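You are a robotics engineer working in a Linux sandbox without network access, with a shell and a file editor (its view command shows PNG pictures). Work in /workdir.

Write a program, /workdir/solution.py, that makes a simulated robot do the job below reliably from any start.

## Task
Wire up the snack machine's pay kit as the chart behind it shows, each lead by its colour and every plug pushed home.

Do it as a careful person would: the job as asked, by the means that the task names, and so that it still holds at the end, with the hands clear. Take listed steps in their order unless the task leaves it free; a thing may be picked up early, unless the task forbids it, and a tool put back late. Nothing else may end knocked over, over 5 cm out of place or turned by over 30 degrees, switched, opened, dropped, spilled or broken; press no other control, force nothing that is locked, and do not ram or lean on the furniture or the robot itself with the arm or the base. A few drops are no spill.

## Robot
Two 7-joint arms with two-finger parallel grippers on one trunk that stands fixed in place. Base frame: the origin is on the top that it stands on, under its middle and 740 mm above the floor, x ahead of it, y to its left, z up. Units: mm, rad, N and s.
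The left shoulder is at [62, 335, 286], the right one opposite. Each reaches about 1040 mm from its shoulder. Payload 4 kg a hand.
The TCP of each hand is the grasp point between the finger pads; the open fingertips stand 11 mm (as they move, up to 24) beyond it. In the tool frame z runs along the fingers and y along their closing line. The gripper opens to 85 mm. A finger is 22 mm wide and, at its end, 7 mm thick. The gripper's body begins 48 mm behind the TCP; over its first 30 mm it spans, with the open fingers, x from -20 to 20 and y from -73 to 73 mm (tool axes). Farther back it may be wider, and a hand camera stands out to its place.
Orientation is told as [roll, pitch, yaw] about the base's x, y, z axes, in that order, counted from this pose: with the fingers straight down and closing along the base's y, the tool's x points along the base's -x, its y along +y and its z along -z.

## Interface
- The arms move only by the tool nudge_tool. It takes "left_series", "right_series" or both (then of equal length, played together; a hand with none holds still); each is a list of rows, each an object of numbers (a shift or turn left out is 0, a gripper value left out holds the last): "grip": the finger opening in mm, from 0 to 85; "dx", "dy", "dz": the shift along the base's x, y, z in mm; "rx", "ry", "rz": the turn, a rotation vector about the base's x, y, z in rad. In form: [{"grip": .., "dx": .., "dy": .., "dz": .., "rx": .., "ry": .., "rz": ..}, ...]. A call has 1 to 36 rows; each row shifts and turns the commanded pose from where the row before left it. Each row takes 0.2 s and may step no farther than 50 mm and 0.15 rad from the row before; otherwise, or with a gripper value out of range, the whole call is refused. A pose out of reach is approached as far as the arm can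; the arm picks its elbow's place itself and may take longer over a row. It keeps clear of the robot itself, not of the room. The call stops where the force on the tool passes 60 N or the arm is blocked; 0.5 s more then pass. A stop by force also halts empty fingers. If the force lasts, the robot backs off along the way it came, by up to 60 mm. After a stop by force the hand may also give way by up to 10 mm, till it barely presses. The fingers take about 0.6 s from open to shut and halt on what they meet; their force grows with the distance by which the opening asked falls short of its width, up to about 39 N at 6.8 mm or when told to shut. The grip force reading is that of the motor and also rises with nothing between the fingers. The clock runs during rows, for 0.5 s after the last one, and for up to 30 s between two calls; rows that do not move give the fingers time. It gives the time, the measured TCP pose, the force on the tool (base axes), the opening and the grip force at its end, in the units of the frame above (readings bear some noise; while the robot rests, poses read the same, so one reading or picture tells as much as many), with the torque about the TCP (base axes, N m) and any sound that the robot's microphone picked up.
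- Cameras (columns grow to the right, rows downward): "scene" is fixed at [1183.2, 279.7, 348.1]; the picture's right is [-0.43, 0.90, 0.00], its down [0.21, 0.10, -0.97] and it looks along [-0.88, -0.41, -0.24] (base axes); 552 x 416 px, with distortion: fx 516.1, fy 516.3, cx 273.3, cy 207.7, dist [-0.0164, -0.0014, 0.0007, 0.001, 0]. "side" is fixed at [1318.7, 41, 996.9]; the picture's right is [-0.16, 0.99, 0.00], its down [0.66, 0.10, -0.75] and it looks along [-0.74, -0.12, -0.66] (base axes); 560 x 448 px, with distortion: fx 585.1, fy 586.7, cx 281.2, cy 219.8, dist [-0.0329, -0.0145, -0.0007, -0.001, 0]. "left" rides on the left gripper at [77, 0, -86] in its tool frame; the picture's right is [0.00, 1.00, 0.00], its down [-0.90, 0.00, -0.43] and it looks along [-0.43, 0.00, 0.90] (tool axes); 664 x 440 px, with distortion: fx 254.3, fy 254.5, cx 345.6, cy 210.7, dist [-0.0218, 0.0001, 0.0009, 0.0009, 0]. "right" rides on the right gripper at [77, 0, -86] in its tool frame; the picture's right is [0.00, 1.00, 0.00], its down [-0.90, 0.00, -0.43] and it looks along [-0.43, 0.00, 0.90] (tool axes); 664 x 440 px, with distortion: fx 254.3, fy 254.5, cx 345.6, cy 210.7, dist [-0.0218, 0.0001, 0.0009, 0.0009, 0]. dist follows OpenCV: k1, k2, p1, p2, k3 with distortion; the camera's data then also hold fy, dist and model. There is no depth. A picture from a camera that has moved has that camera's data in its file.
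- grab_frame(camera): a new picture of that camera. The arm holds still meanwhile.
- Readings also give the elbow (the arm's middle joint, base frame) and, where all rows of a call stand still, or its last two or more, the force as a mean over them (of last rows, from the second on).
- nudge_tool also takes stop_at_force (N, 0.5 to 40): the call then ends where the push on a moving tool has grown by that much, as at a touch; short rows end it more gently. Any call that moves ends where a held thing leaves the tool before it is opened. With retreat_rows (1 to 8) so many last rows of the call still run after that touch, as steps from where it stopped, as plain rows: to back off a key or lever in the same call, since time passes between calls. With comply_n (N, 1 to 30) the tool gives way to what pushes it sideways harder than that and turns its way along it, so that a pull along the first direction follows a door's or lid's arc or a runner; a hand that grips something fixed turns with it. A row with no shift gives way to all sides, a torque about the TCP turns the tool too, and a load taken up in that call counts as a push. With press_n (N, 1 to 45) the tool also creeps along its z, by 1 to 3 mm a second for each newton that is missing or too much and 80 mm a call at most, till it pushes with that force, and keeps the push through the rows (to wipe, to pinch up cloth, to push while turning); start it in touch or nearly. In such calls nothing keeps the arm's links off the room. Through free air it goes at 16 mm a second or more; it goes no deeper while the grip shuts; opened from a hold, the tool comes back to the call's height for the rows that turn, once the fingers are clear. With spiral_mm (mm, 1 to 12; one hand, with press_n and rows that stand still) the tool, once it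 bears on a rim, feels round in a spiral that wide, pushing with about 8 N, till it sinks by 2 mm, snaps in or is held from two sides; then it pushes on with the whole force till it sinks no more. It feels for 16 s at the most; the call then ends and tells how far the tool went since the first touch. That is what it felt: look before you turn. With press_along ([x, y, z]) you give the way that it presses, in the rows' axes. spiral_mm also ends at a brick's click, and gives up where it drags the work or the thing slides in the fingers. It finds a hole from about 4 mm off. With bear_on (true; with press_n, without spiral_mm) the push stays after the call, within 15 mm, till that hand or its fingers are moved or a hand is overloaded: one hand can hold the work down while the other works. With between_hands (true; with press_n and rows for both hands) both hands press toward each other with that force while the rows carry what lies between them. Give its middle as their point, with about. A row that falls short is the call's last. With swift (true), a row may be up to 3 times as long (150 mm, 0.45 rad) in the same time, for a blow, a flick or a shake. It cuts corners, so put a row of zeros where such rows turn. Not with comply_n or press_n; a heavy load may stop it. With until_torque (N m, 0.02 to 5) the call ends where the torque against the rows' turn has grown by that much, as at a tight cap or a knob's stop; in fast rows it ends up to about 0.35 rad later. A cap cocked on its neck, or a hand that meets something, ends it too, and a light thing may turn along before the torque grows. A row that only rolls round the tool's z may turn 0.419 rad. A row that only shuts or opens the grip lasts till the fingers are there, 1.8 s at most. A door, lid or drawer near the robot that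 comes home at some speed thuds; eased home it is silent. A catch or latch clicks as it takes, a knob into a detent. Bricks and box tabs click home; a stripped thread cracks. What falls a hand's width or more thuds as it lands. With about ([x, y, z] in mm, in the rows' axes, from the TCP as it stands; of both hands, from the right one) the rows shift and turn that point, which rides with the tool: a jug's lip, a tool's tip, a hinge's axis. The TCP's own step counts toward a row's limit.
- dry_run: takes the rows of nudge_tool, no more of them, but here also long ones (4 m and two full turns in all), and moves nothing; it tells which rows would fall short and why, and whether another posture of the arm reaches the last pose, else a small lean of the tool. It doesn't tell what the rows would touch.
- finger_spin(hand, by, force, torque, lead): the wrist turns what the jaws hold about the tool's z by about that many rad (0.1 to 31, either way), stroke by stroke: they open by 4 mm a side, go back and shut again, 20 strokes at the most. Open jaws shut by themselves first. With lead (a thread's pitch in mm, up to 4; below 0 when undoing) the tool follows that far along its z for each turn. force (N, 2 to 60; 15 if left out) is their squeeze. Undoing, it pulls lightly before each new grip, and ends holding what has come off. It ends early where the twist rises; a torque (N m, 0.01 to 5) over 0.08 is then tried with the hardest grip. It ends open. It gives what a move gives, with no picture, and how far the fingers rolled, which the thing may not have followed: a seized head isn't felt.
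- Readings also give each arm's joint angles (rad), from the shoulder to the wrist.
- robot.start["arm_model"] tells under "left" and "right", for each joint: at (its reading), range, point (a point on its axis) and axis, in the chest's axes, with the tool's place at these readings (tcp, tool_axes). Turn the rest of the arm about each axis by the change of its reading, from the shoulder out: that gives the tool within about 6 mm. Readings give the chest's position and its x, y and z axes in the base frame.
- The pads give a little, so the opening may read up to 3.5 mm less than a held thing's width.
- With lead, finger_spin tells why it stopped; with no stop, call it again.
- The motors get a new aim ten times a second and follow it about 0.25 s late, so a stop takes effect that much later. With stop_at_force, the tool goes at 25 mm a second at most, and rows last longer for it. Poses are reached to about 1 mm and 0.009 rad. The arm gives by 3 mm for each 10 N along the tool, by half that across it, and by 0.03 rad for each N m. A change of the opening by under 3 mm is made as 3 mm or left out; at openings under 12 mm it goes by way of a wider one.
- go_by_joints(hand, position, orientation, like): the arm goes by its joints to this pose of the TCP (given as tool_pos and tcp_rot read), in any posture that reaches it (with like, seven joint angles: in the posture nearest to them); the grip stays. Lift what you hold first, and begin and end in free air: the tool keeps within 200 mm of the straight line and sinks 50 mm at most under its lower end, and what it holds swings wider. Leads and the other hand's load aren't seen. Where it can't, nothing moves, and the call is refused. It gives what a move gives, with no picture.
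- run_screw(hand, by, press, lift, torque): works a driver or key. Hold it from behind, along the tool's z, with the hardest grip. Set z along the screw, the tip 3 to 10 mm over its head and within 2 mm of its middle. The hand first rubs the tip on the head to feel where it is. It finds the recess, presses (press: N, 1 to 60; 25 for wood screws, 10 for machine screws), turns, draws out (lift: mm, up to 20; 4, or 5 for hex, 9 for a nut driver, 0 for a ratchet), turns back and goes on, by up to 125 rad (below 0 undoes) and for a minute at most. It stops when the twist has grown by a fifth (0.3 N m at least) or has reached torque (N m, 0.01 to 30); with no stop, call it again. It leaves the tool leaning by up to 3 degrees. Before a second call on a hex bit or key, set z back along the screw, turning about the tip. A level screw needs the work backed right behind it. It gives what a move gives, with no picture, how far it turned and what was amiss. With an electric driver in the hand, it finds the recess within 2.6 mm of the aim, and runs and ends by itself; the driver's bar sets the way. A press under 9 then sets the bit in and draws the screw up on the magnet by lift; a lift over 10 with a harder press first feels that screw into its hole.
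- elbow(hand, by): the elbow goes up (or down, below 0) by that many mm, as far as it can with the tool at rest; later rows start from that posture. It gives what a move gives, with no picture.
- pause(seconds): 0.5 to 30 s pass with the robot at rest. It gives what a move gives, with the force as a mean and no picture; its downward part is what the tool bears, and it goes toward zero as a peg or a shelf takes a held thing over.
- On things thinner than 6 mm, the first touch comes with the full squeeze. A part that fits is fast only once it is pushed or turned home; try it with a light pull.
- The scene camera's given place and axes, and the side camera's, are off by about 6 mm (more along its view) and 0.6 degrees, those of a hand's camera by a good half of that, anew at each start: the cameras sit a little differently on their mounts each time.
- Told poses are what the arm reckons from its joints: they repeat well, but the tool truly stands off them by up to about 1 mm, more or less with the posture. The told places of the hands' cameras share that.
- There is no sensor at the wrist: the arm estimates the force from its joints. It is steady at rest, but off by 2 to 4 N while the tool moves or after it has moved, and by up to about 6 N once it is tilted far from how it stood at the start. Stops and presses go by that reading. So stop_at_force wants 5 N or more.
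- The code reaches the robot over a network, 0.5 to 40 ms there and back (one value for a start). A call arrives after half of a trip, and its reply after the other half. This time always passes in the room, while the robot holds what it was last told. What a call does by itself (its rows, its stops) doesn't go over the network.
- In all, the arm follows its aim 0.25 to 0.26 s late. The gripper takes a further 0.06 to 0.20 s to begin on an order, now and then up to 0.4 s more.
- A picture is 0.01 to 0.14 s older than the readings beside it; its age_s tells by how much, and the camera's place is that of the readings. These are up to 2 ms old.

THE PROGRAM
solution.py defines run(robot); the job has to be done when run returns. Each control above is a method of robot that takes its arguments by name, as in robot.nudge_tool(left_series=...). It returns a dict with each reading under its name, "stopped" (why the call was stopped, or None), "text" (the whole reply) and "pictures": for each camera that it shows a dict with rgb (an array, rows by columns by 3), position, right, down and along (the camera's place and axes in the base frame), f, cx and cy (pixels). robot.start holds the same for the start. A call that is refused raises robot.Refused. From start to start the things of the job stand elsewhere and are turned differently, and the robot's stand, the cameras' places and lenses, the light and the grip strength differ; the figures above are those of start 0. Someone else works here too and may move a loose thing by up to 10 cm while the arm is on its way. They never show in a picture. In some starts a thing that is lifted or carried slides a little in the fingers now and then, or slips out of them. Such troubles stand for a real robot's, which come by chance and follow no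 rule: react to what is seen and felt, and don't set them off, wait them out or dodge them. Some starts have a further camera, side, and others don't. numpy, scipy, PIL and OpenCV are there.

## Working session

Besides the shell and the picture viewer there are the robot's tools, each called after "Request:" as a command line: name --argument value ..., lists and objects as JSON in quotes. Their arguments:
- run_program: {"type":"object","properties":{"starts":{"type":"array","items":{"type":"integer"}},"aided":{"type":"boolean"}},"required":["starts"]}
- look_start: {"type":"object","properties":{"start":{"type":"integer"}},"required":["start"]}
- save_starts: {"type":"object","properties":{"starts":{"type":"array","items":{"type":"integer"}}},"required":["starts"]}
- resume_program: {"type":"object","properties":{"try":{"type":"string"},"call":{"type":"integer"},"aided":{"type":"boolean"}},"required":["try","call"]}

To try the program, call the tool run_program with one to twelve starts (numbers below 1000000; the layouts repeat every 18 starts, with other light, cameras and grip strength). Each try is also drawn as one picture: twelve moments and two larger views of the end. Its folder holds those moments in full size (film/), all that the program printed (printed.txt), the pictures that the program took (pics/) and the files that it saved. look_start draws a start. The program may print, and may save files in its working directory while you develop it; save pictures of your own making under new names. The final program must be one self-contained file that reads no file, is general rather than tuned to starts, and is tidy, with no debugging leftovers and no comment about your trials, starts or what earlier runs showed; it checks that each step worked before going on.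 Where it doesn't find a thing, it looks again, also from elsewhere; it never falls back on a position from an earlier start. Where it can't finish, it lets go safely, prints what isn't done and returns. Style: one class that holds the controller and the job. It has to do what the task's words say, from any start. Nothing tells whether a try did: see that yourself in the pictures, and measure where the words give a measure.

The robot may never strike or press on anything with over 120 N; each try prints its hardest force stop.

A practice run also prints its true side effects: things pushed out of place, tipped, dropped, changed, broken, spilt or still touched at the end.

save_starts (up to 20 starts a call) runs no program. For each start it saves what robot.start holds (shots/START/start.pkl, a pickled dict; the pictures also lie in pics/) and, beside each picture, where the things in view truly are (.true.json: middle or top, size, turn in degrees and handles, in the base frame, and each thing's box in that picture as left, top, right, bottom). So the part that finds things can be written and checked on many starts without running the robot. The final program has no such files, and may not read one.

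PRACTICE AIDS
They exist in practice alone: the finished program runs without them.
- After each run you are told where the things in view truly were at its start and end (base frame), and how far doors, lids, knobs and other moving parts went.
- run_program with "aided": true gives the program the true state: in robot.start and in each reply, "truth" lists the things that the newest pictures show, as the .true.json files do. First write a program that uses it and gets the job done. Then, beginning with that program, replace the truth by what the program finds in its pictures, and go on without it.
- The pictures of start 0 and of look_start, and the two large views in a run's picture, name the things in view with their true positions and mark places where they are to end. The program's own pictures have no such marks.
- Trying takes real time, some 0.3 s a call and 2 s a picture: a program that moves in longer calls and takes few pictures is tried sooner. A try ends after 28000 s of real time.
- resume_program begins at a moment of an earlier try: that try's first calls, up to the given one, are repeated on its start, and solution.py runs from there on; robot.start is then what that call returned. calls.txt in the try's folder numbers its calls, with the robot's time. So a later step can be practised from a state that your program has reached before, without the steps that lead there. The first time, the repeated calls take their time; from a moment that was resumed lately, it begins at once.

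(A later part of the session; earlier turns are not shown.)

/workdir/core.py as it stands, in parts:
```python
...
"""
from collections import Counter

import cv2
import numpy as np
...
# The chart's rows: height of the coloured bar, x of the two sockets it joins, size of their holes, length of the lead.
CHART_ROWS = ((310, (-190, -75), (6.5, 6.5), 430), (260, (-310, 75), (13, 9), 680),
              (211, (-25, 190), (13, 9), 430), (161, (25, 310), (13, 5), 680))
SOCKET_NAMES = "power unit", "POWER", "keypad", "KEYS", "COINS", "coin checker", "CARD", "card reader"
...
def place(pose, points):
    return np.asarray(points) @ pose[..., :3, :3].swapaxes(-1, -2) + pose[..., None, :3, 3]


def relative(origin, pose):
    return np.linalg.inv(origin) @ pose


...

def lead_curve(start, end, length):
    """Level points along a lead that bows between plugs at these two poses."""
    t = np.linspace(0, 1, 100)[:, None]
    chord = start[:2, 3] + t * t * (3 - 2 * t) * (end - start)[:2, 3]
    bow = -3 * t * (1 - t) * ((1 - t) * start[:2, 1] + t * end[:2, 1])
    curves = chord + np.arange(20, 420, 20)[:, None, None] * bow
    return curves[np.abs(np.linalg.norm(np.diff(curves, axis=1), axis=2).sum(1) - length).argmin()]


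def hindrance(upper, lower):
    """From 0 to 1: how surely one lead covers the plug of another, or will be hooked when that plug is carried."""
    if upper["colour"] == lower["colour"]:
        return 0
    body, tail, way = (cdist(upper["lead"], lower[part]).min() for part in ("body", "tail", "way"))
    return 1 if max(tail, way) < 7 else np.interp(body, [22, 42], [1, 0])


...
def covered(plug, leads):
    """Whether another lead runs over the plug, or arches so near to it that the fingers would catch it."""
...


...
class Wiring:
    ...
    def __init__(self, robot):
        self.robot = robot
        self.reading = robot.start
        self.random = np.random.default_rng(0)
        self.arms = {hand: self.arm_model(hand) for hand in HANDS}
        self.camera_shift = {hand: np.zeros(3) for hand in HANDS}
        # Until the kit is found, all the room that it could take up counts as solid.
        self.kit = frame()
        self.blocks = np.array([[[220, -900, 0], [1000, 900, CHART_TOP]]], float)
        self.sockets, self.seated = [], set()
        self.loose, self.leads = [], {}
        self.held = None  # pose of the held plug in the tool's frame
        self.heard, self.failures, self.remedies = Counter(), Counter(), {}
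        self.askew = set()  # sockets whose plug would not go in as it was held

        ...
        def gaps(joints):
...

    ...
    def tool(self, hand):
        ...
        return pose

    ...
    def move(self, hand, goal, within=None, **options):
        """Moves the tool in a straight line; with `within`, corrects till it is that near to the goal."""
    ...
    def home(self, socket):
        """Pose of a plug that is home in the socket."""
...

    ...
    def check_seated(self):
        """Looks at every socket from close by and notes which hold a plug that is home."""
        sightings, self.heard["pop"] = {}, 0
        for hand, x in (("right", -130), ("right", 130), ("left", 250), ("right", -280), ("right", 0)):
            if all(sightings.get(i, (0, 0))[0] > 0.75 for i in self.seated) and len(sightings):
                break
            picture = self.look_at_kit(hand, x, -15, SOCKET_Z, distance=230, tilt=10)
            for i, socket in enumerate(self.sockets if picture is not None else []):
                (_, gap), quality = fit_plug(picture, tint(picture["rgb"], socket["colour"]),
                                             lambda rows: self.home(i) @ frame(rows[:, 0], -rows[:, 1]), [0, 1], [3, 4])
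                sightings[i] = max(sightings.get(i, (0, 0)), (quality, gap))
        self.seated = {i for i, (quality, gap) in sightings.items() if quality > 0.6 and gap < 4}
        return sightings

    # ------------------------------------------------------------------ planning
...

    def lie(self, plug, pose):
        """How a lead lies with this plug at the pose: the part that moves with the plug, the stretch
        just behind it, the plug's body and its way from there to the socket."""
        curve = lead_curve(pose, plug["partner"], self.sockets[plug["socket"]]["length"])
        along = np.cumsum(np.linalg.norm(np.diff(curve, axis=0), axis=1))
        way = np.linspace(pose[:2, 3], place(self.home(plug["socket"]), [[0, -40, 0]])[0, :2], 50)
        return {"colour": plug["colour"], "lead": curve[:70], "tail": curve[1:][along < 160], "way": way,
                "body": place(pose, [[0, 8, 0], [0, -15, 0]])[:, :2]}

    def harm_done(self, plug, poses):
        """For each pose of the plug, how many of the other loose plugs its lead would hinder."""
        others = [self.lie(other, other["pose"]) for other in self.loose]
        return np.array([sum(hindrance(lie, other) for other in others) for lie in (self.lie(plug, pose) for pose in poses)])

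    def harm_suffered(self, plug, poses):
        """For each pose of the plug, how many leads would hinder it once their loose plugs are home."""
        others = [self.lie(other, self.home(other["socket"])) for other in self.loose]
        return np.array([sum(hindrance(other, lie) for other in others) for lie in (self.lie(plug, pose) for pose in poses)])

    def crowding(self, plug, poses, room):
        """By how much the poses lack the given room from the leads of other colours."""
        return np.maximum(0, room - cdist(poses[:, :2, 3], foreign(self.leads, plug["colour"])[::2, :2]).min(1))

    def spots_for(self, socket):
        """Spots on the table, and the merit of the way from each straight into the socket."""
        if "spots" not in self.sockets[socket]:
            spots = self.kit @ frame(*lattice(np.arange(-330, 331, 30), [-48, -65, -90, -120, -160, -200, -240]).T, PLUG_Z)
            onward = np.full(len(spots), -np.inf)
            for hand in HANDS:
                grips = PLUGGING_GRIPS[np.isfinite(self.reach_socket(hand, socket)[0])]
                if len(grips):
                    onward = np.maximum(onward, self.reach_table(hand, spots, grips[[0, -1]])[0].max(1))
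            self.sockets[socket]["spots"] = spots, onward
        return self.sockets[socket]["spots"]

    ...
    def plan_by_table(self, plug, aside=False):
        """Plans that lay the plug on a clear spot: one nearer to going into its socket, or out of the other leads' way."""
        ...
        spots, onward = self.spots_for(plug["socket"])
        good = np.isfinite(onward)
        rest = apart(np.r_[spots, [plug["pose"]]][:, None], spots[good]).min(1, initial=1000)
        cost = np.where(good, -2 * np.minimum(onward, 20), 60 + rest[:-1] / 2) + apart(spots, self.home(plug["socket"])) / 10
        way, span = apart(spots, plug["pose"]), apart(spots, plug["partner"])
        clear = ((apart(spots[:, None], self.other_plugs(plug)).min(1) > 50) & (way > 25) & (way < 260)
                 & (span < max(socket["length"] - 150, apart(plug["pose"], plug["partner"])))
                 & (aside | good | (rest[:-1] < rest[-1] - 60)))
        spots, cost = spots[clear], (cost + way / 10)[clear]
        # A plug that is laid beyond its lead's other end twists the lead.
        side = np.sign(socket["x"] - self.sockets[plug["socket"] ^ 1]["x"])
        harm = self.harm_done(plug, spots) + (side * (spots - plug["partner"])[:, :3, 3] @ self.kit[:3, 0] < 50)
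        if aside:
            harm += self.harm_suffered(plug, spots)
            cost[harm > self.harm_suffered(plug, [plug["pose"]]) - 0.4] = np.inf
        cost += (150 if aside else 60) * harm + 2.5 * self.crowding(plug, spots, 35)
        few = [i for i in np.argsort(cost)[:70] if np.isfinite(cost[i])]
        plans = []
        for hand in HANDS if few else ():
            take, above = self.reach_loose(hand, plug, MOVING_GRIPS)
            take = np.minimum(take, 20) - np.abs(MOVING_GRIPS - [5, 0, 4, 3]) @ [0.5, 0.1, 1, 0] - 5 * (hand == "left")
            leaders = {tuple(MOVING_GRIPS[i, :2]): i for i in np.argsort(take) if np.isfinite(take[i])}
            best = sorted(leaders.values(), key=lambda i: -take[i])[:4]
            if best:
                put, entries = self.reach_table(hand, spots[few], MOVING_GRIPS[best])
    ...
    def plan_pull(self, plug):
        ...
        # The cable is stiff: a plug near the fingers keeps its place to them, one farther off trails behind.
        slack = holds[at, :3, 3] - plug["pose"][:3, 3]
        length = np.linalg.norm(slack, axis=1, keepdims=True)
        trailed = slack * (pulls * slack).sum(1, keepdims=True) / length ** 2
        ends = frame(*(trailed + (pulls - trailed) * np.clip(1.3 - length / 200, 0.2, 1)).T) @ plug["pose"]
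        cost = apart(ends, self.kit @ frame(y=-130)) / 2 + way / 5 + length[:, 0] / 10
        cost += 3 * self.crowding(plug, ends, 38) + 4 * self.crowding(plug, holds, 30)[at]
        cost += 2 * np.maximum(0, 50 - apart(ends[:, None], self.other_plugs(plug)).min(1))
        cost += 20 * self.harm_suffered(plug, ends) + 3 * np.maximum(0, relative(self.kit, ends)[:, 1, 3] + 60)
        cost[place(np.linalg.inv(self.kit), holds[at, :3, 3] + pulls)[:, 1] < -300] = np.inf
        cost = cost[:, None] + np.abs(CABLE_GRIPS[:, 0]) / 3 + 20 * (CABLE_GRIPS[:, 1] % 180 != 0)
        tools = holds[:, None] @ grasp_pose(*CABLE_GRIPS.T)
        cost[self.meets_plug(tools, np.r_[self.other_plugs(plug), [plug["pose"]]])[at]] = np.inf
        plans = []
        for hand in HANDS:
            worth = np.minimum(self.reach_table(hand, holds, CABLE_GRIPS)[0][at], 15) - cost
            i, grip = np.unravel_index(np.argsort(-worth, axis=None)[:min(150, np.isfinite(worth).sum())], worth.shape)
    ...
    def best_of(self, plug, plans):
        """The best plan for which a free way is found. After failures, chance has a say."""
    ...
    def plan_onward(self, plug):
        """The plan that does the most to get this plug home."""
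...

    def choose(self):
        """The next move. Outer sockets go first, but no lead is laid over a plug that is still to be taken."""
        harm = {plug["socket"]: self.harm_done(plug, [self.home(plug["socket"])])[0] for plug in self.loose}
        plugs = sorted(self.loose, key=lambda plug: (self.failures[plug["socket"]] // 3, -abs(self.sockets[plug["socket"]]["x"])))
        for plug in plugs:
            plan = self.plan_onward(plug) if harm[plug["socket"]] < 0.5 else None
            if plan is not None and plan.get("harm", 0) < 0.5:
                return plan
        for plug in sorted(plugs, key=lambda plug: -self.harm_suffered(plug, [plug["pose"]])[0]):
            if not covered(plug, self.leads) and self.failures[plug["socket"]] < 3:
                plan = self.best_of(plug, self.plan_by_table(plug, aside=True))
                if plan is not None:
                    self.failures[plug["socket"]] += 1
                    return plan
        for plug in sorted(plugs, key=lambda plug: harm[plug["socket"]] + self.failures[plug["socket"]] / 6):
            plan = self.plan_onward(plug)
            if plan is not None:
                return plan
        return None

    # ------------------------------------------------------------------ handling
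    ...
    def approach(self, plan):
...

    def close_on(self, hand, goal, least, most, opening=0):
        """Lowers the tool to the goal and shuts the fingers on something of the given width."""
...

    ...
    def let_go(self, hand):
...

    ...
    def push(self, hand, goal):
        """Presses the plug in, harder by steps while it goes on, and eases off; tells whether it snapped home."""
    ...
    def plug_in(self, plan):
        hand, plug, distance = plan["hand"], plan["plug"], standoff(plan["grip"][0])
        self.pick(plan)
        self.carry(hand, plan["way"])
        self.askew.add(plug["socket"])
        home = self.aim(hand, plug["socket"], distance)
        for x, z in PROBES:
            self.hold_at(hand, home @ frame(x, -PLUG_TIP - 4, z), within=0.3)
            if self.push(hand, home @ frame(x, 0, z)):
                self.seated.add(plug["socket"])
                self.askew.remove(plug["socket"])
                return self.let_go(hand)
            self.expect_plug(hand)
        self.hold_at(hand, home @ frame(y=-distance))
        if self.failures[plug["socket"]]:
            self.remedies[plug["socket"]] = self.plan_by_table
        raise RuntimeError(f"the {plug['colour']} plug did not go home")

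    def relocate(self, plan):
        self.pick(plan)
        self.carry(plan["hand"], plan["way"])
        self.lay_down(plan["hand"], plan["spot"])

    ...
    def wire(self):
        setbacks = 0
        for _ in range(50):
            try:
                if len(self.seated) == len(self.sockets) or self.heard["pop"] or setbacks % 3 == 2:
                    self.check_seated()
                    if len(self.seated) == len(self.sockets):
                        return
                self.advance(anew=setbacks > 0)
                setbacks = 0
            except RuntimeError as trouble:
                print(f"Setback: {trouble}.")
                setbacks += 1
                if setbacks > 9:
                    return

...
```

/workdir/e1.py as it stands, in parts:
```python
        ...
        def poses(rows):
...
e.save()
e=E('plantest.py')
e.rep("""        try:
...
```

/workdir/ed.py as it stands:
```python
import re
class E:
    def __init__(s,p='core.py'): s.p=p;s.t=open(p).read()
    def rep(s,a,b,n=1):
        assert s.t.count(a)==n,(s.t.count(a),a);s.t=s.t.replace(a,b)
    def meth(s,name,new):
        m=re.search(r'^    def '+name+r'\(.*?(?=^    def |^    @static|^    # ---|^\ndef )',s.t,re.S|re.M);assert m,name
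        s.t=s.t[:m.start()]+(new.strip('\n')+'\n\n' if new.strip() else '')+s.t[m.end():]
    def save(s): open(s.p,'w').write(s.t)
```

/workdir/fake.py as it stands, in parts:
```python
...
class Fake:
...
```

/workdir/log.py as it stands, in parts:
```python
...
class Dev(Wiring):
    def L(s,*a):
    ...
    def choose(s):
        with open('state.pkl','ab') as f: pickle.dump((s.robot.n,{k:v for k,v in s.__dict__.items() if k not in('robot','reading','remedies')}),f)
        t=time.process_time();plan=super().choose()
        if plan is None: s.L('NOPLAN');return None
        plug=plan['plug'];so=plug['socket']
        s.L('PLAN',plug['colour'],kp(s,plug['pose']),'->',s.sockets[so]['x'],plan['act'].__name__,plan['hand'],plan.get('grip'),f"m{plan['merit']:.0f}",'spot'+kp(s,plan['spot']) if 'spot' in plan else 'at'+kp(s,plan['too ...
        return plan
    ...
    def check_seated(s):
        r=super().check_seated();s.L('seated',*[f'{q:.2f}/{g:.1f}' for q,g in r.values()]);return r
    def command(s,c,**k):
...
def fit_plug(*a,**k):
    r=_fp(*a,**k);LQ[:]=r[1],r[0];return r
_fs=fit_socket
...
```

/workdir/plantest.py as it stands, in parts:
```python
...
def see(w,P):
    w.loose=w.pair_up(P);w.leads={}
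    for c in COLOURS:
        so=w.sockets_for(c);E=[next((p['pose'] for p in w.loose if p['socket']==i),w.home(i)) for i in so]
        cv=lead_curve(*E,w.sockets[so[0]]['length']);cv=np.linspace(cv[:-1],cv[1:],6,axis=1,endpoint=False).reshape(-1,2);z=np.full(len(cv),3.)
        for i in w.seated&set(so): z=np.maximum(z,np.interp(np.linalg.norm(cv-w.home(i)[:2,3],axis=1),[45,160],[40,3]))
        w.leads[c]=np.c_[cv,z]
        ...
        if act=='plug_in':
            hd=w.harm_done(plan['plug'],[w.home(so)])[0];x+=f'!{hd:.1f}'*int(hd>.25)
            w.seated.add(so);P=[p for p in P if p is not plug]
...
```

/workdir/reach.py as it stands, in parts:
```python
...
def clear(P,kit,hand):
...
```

```bash
cd /workdir && cat > e10.py <<'EOF'
from ed import E
import re
e=E()
def func(name,new):
    m=re.search(r'^def '+name+r'\(.*?(?=^def |^class )',e.t,re.S|re.M);assert m,name
    e.t=e.t[:m.start()]+(new.strip('\n')+'\n\n\n' if new.strip() else '')+e.t[m.end():]
e.rep('from collections import Counter\n','from collections import Counter\nfrom itertools import permutations\n')
e.rep('(6.5, 6.5), 430), (260, (-310, 75), (13, 9), 680)','(6.5, 6.5), 410), (260, (-310, 75), (13, 9), 660)')
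e.rep('(13, 9), 430), (161, (25, 310), (13, 5), 680)','(13, 9), 410), (161, (25, 310), (13, 5), 640)')
func('lead_curve','''
def lead_curve(start, end, length):
    """Level points along a lead that lies in a U between plugs at these two poses."""
    angles = np.linspace(0, np.pi, 120)[:, None]
    ray = np.c_[np.cos(angles), np.sin(angles)]
    across, out = np.hsplit(ray / np.linalg.norm(ray, 4, axis=1, keepdims=True), 2)
    share = (1 - across) / 2
    chord = (1 - share) * start[:2, 3] + share * end[:2, 3]
    curves = chord - np.arange(20, 400, 10)[:, None, None] * out * ((1 - share) * start[:2, 1] + share * end[:2, 1])
    return curves[np.abs(np.linalg.norm(np.diff(curves, axis=1), axis=2).sum(1) - length).argmin()]
''')
func('hindrance','''
def crossed(ends, others):
    """Whether two leads must cross, by the places of their ends along the row of boxes."""
    return np.prod(np.subtract.outer(ends, others)) < 0


def hindrance(before, after, other):
    """From 0 to 1: how much the plug of another lead is hindered by a lead that is carried from one lie to another."""
    if other["colour"] == after["colour"]:
        return 0
    cover = np.interp(cdist(after["lead"], other["body"]).min(), [18, 36], [1, 0])
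    # Of two leads that cross, the lower one winds round the upper when it is carried back over it.
    if crossed(after["ends"], other["ends"]):
        winds = not crossed(after["ends"], other["homeward"])
    else:
        winds = crossed(before["ends"], other["ends"]) and before["depth"] < other["depth"]
    return max(cover, 0.7 * winds)


def order_costs(harms):
    """For each plug, the least sum of harms[..., earlier, later] over the orders in which it goes first."""
    count = harms.shape[-1]
    ranks = np.argsort(list(permutations(range(count))), axis=1)
    costs = np.tensordot(harms, ranks[:, :, None] < ranks[:, None], ((-2, -1), (1, 2)))
    return costs.reshape(harms.shape[:-1] + (-1,)).min(-1)
''')
e.meth('lie','''
    def lie(self, plug, pose):
        """How a lead lies with this plug at the pose: the part that moves with the plug, the plug's body, how far
        it is from the boxes, and the places of both ends along them, now and with the plug home."""
        socket = self.sockets[plug["socket"]]
        (x, partner), (y, _) = relative(self.kit, np.array([pose, plug["partner"]]))[:, :2, 3].T
        return {"colour": plug["colour"], "lead": lead_curve(pose, plug["partner"], socket["length"])[:85],
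                "body": place(pose, [[0, 8, 0], [0, -15, 0]])[:, :2], "depth": -y,
                "ends": (x, partner), "homeward": (socket["x"], partner)}
''')
e.meth('harm_done','''
    def harm_done(self, plug, poses):
        """For each pose that the plug may be carried to, how much that hinders each loose plug."""
        before, others = self.lie(plug, plug["pose"]), [self.lie(other, other["pose"]) for other in self.loose]
        return np.array([[hindrance(before, after, other) for other in others]
                         for after in (self.lie(plug, pose) for pose in poses)]).reshape(-1, len(others))
''')
e.meth('harm_suffered','''
    def harm_suffered(self, plug, poses):
        """For each pose of the plug, how much it is hindered by each loose plug's going home."""
        moves = [(self.lie(other, other["pose"]), self.lie(other, self.home(other["socket"]))) for other in self.loose]
        return np.array([[hindrance(*move, lie) for move in moves]
                         for lie in (self.lie(plug, pose) for pose in poses)]).reshape(-1, len(moves))

    def harms(self):
        """How much the going home of each loose plug (rows) hinders each other one (columns)."""
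        return np.concatenate([self.harm_done(plug, [self.home(plug["socket"])]) for plug in self.loose])

    def uncrosses(self, plug, poses):
        """For each pose, over how many leads that cross its own the plug would be carried back."""
        places = np.array([socket["x"] for socket in self.sockets], float)
        for other in self.loose:
            places[other["socket"]] = relative(self.kit, other["pose"])[0, 3]
        now, partner = places[plug["socket"]], places[plug["socket"] ^ 1]
        return np.array([sum(crossed((now, partner), ends) and not crossed((x, partner), ends) for ends in places.reshape(-1, 2))
                         for x in relative(self.kit, poses)[:, 0, 3]])
''')
e.rep('''        harm = self.harm_done(plug, spots) + (side * (spots - plug["partner"])[:, :3, 3] @ self.kit[:3, 0] < 50)
        if aside:
            harm += self.harm_suffered(plug, spots)
            cost[harm > self.harm_suffered(plug, [plug["pose"]]) - 0.4] = np.inf
        cost += (150 if aside else 60) * harm + 2.5 * self.crowding(plug, spots, 35)
''','''        harm = self.harm_done(plug, spots).sum(1) + (side * (spots - plug["partner"])[:, :3, 3] @ self.kit[:3, 0] < 50)
        if aside:
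            harms = self.harms()
            column = np.array([other is plug for other in self.loose])
            harm += order_costs(np.where(column, self.harm_suffered(plug, spots)[..., None], harms)).min(1)
            harm += self.uncrosses(plug, spots)
            cost += np.where(harm < order_costs(harms).min() - 0.3, 0, np.inf) + np.maximum(0, relative(self.kit, spots)[:, 1, 3] + 90)
        cost += (150 if aside else 60) * harm + 2.5 * self.crowding(plug, spots, 35)
''')
e.rep('''        spots, cost = spots[clear], (cost + way / 10)[clear]
''','''        if not clear.any():
            return []
        spots, cost = spots[clear], (cost + way / 10)[clear]
''')
e.rep('20 * self.harm_suffered(plug, ends) +','20 * self.harm_suffered(plug, ends).sum(1) +')
e.meth('choose','''
    def choose(self):
        """The next move. Outer sockets go first, but no lead is laid over a plug that is still to be taken."""
        if not self.loose:
            return None
        self.loose.sort(key=lambda plug: (self.failures[plug["socket"]] // 3, -abs(self.sockets[plug["socket"]]["x"])))
        harms = self.harms()
        for plug, harm in zip(self.loose, harms.sum(1)):
            plan = self.plan_onward(plug) if harm < 0.25 else None
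            if plan is not None and plan.get("harm", 0) < 0.5:
                return plan
        asides = [self.best_of(plug, self.plan_by_table(plug, aside=True)) for plug in self.loose
                  if not covered(plug, self.leads) and self.failures[plug["socket"]] < 3]
        if any(asides):
            plan = max(filter(None, asides), key=lambda plan: plan["merit"])
            self.failures[plan["plug"]["socket"]] += 1
            return plan
        costs = order_costs(harms) + [self.failures[plug["socket"]] / 6 for plug in self.loose]
        return next(filter(None, (self.plan_onward(self.loose[i]) for i in np.argsort(costs))), None)
''')
e.rep('''        """Looks at every socket from close by and notes which hold a plug that is home."""''','''        """Looks at the sockets from close by and notes which hold a plug; gives those whose plug stands out."""''')
e.rep('''        self.seated = {i for i, (quality, gap) in sightings.items() if quality > 0.6 and gap < 4}
        return sightings
''','''        gaps = {i: gap for i, (quality, gap) in sightings.items() if quality > 0.6 and i in self.plugged}
        self.seated = set(gaps)
        return [i for i, gap in gaps.items() if gap > np.median(list(gaps.values())) + 1.8]
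''')
e.rep('''        self.sockets, self.seated = [], set()
''','''        self.sockets, self.seated = [], set()
        self.plugged = {}  # for each socket, how its plug was put in
''')
e.rep('''                self.askew.remove(plug["socket"])
''','''                self.askew.remove(plug["socket"])
                self.plugged[plug["socket"]] = dict(plan, above=plan["entry"], tool=self.tool(hand), held=self.held, pushes=1)
''')
e.rep('''    def relocate(self, plan):''','''    def push_again(self, socket):
        """Takes hold of a plug that may have been drawn part way out, and pushes it home."""
        plan = self.plugged[socket]
        plan["pushes"] += 1
        self.approach(plan)
        try:
            self.close_on(plan["hand"], plan["tool"], 15.7, 18)
            self.held = plan["held"]
            self.push(plan["hand"], plan["tool"] @ self.held)
        finally:
            self.let_go(plan["hand"])

    def relocate(self, plan):''')
e.rep('''                    self.check_seated()
                    if len(self.seated) == len(self.sockets):
''','''                    for socket in self.check_seated():
                        if self.plugged[socket]["pushes"] < 3:
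                            self.push_again(socket)
                    if len(self.seated) == len(self.sockets) and not self.heard["pop"]:
''')
e.save()
t=open('log.py').read()
t=t.replace("h{s.harm_done(plug,[s.home(so)])[0]:.1f}","h{s.harm_done(plug,[s.home(so)]).sum():.1f}")
t=t.replace("""        r=super().check_seated();s.L('seated',*[f'{q:.2f}/{g:.1f}' for q,g in r.values()]);return r""","""        LF.clear();r=super().check_seated();s.L('seated',*['%.2f/%.1f'%max((q,g[1]) for g,q in LF[i::8]) for i in range(8)],'proud',r);return r""")
t=t.replace("LQ=[0];","LQ=[0];LF=[];").replace("LQ[:]=r[1],r[0];","LQ[:]=r[1],r[0];LF.append(r);del LF[:-80];")
open('log.py','w').write(t)
t=open('plantest.py').read()
t=t.replace("hd=w.harm_done(plan['plug'],[w.home(so)])[0]","hd=w.harm_done(plan['plug'],[w.home(so)]).sum()").replace("np.linspace(cv[:-1],cv[1:],6,","np.linspace(cv[:-1],cv[1:],4,")
open('plantest.py','w').write(t)
EOF
python3 e10.py && (python3 plantest.py 0 1 2 3 4 5 6 7 8 > pt1.txt & python3 plantest.py 9 10 11 12 13 14 15 16 17 > pt2.txt; wait; cat pt1.txt pt2.txt)
```

```text
0 : [-190Lt-10/2 -220,-128>-210,-48] -190Lt3 190 -75 [A-25t0 72,-198>120,-160 !0.7] 310Lt13 75 -310Lt3 25 -25/2 31s
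1 : 310Lt13 [-190Lt-10 -281,-94>-210,-48] [-310t50 -349,-94>-270,-48] -310Lt3 -190Lt3 190 25 -25 75/2 -75 12s
2 : [PULL -310 -327,-53>-282,-72 L68] [-310Lt-10 -282,-72>-180,-48] 310Lt3 190 25 [A75t0 -50,-94>-60,-120 !0.7] -25 75/2 -310Lt3!0.7 -190Lt3 -75 42s
3 : [-310t10 -193,-141>-180,-65] -310Lt3 310Lt7/3 [PULL -190 -272,-32>-184,-114 L48] -190 -75 [A25t0 -5,-151>0,-240] 75 190 -25 25 40s
4 : [-310t20/3 -301,-196>-180,-65] 310Lt7/2 190 25 -310Lt3!0.7 -190Lt3 -75 -25!0.3 75 24s
5 : -190 -75 [A-25Lt-20/2 78,-189>120,-90 !0.7] 310Lt5/2 75 -310 25 -25Lt3/2 [190Lt-10 213,-150>120,-48] 190Lt10 28s
6 : -310 [PULL 310L 298,-46>200,-116 L48] -190 -75 [310Lt-10/2 200,-116>90,-65 !0.8] 310Lt3 25 75 [-25Lt-10/2 113,-126>120,-65] -25Lt3 [190Lt-10/2 249,-92>120,-48] 190Lt10 27s
7 : -310 -190 [PULL 190L 232,-40>170,-85 L68] -75 [A75t0 7,-99>-30,-200] 25 -25Lt3/2 [310Lt-20/2 294,-145>90,-90] 310Lt3 [190Lt0 170,-85>120,-48] 190Lt13 75 32s
8 : -310 [310Lt-10 275,-99>240,-65] 310Lt3 -190 [190Lt-10/3 155,-108>90,-48] 190Lt13 [A25t0 4,-35>60,-90] -25 25 75Lt3 -75 30s
9 : [-310t50 -335,-61>-270,-48] -310Lt3 310Lt3 -190/3 190 [A25t0 41,-123>120,-90] 75 -75/2 -25 25 27s
10 : [-310t30 -315,-144>-180,-65] -310Lt3 [PULL -190 -253,1>-184,-83 L88] -190 190 -75 25 310Lt7/3 [A75t0 -41,-85>60,-90] -25 75 32s
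11 : [PULL -310 -336,-31>-317,-61 L148] [-310Lt0 -317,-61>-180,-48] 310Lt7/3 190/2 75/2 25 [-25t40 -13,-33>-30,-65] -25 -310Lt3!1.4 -190Lt3 -75 28s
12 : [-310t30/3 -322,-159>-180,-65] 310Lt13 190Lt16 25/2 75 -25/2 -310Lt3!0.7 -190Lt3 -75 15s
13 : [-310t40 -310,-96>-240,-48] -310Lt3 310Lt10 [-190t30 -201,-125>-210,-90] -190Lt3 190 -75 25 [A-25t0 82,-48>120,-90] 75 -25/2 29s
14 : 310Lt10 190 [A25t0 69,-75>60,-240 !0.7] 75 [-310t40 -286,-121>-240,-48] -310Lt3 -190Lt3 -75 -25/2 25/2 29s
15 : -310/2 -190 -75 [A75t0 2,-122>-30,-160] 25 [PULL 190 225,-187>137,-183 L127] [310Lt-10 297,-114>240,-65] 310Lt3 75 -25 [190t30 137,-183>60,-65] [PULL 190COV 60,-68>-12,-110 L156] [190Lt0 -12,-110>120,-48] 190Lt13 51s
16 : [PULL 310L 330,-120>283,-132 L68] [PULL 310L 283,-132>167,-160 L48] [310Lt-10 167,-160>120,-48 !0.7] [190Lt-10/2 225,-129>60,-48 !2.0] 310Lt3 [190Lt0 90,-96>120,-48] 190Lt10 -75!0.3 -310 -190 [PULL 25COV 50,-116>14,-132 L108] 25!0.3 -25 75 57s
17 : -310 -190 [190Lt0 242,-95>180,-65] [310Lt-10 310,-70>240,-65] 310Lt3 -75 25 [A75t0 -25,-168>0,-200] -25Lt3/2 75 [190Lt0 180,-69>120,-48] 190Lt13 25s
```

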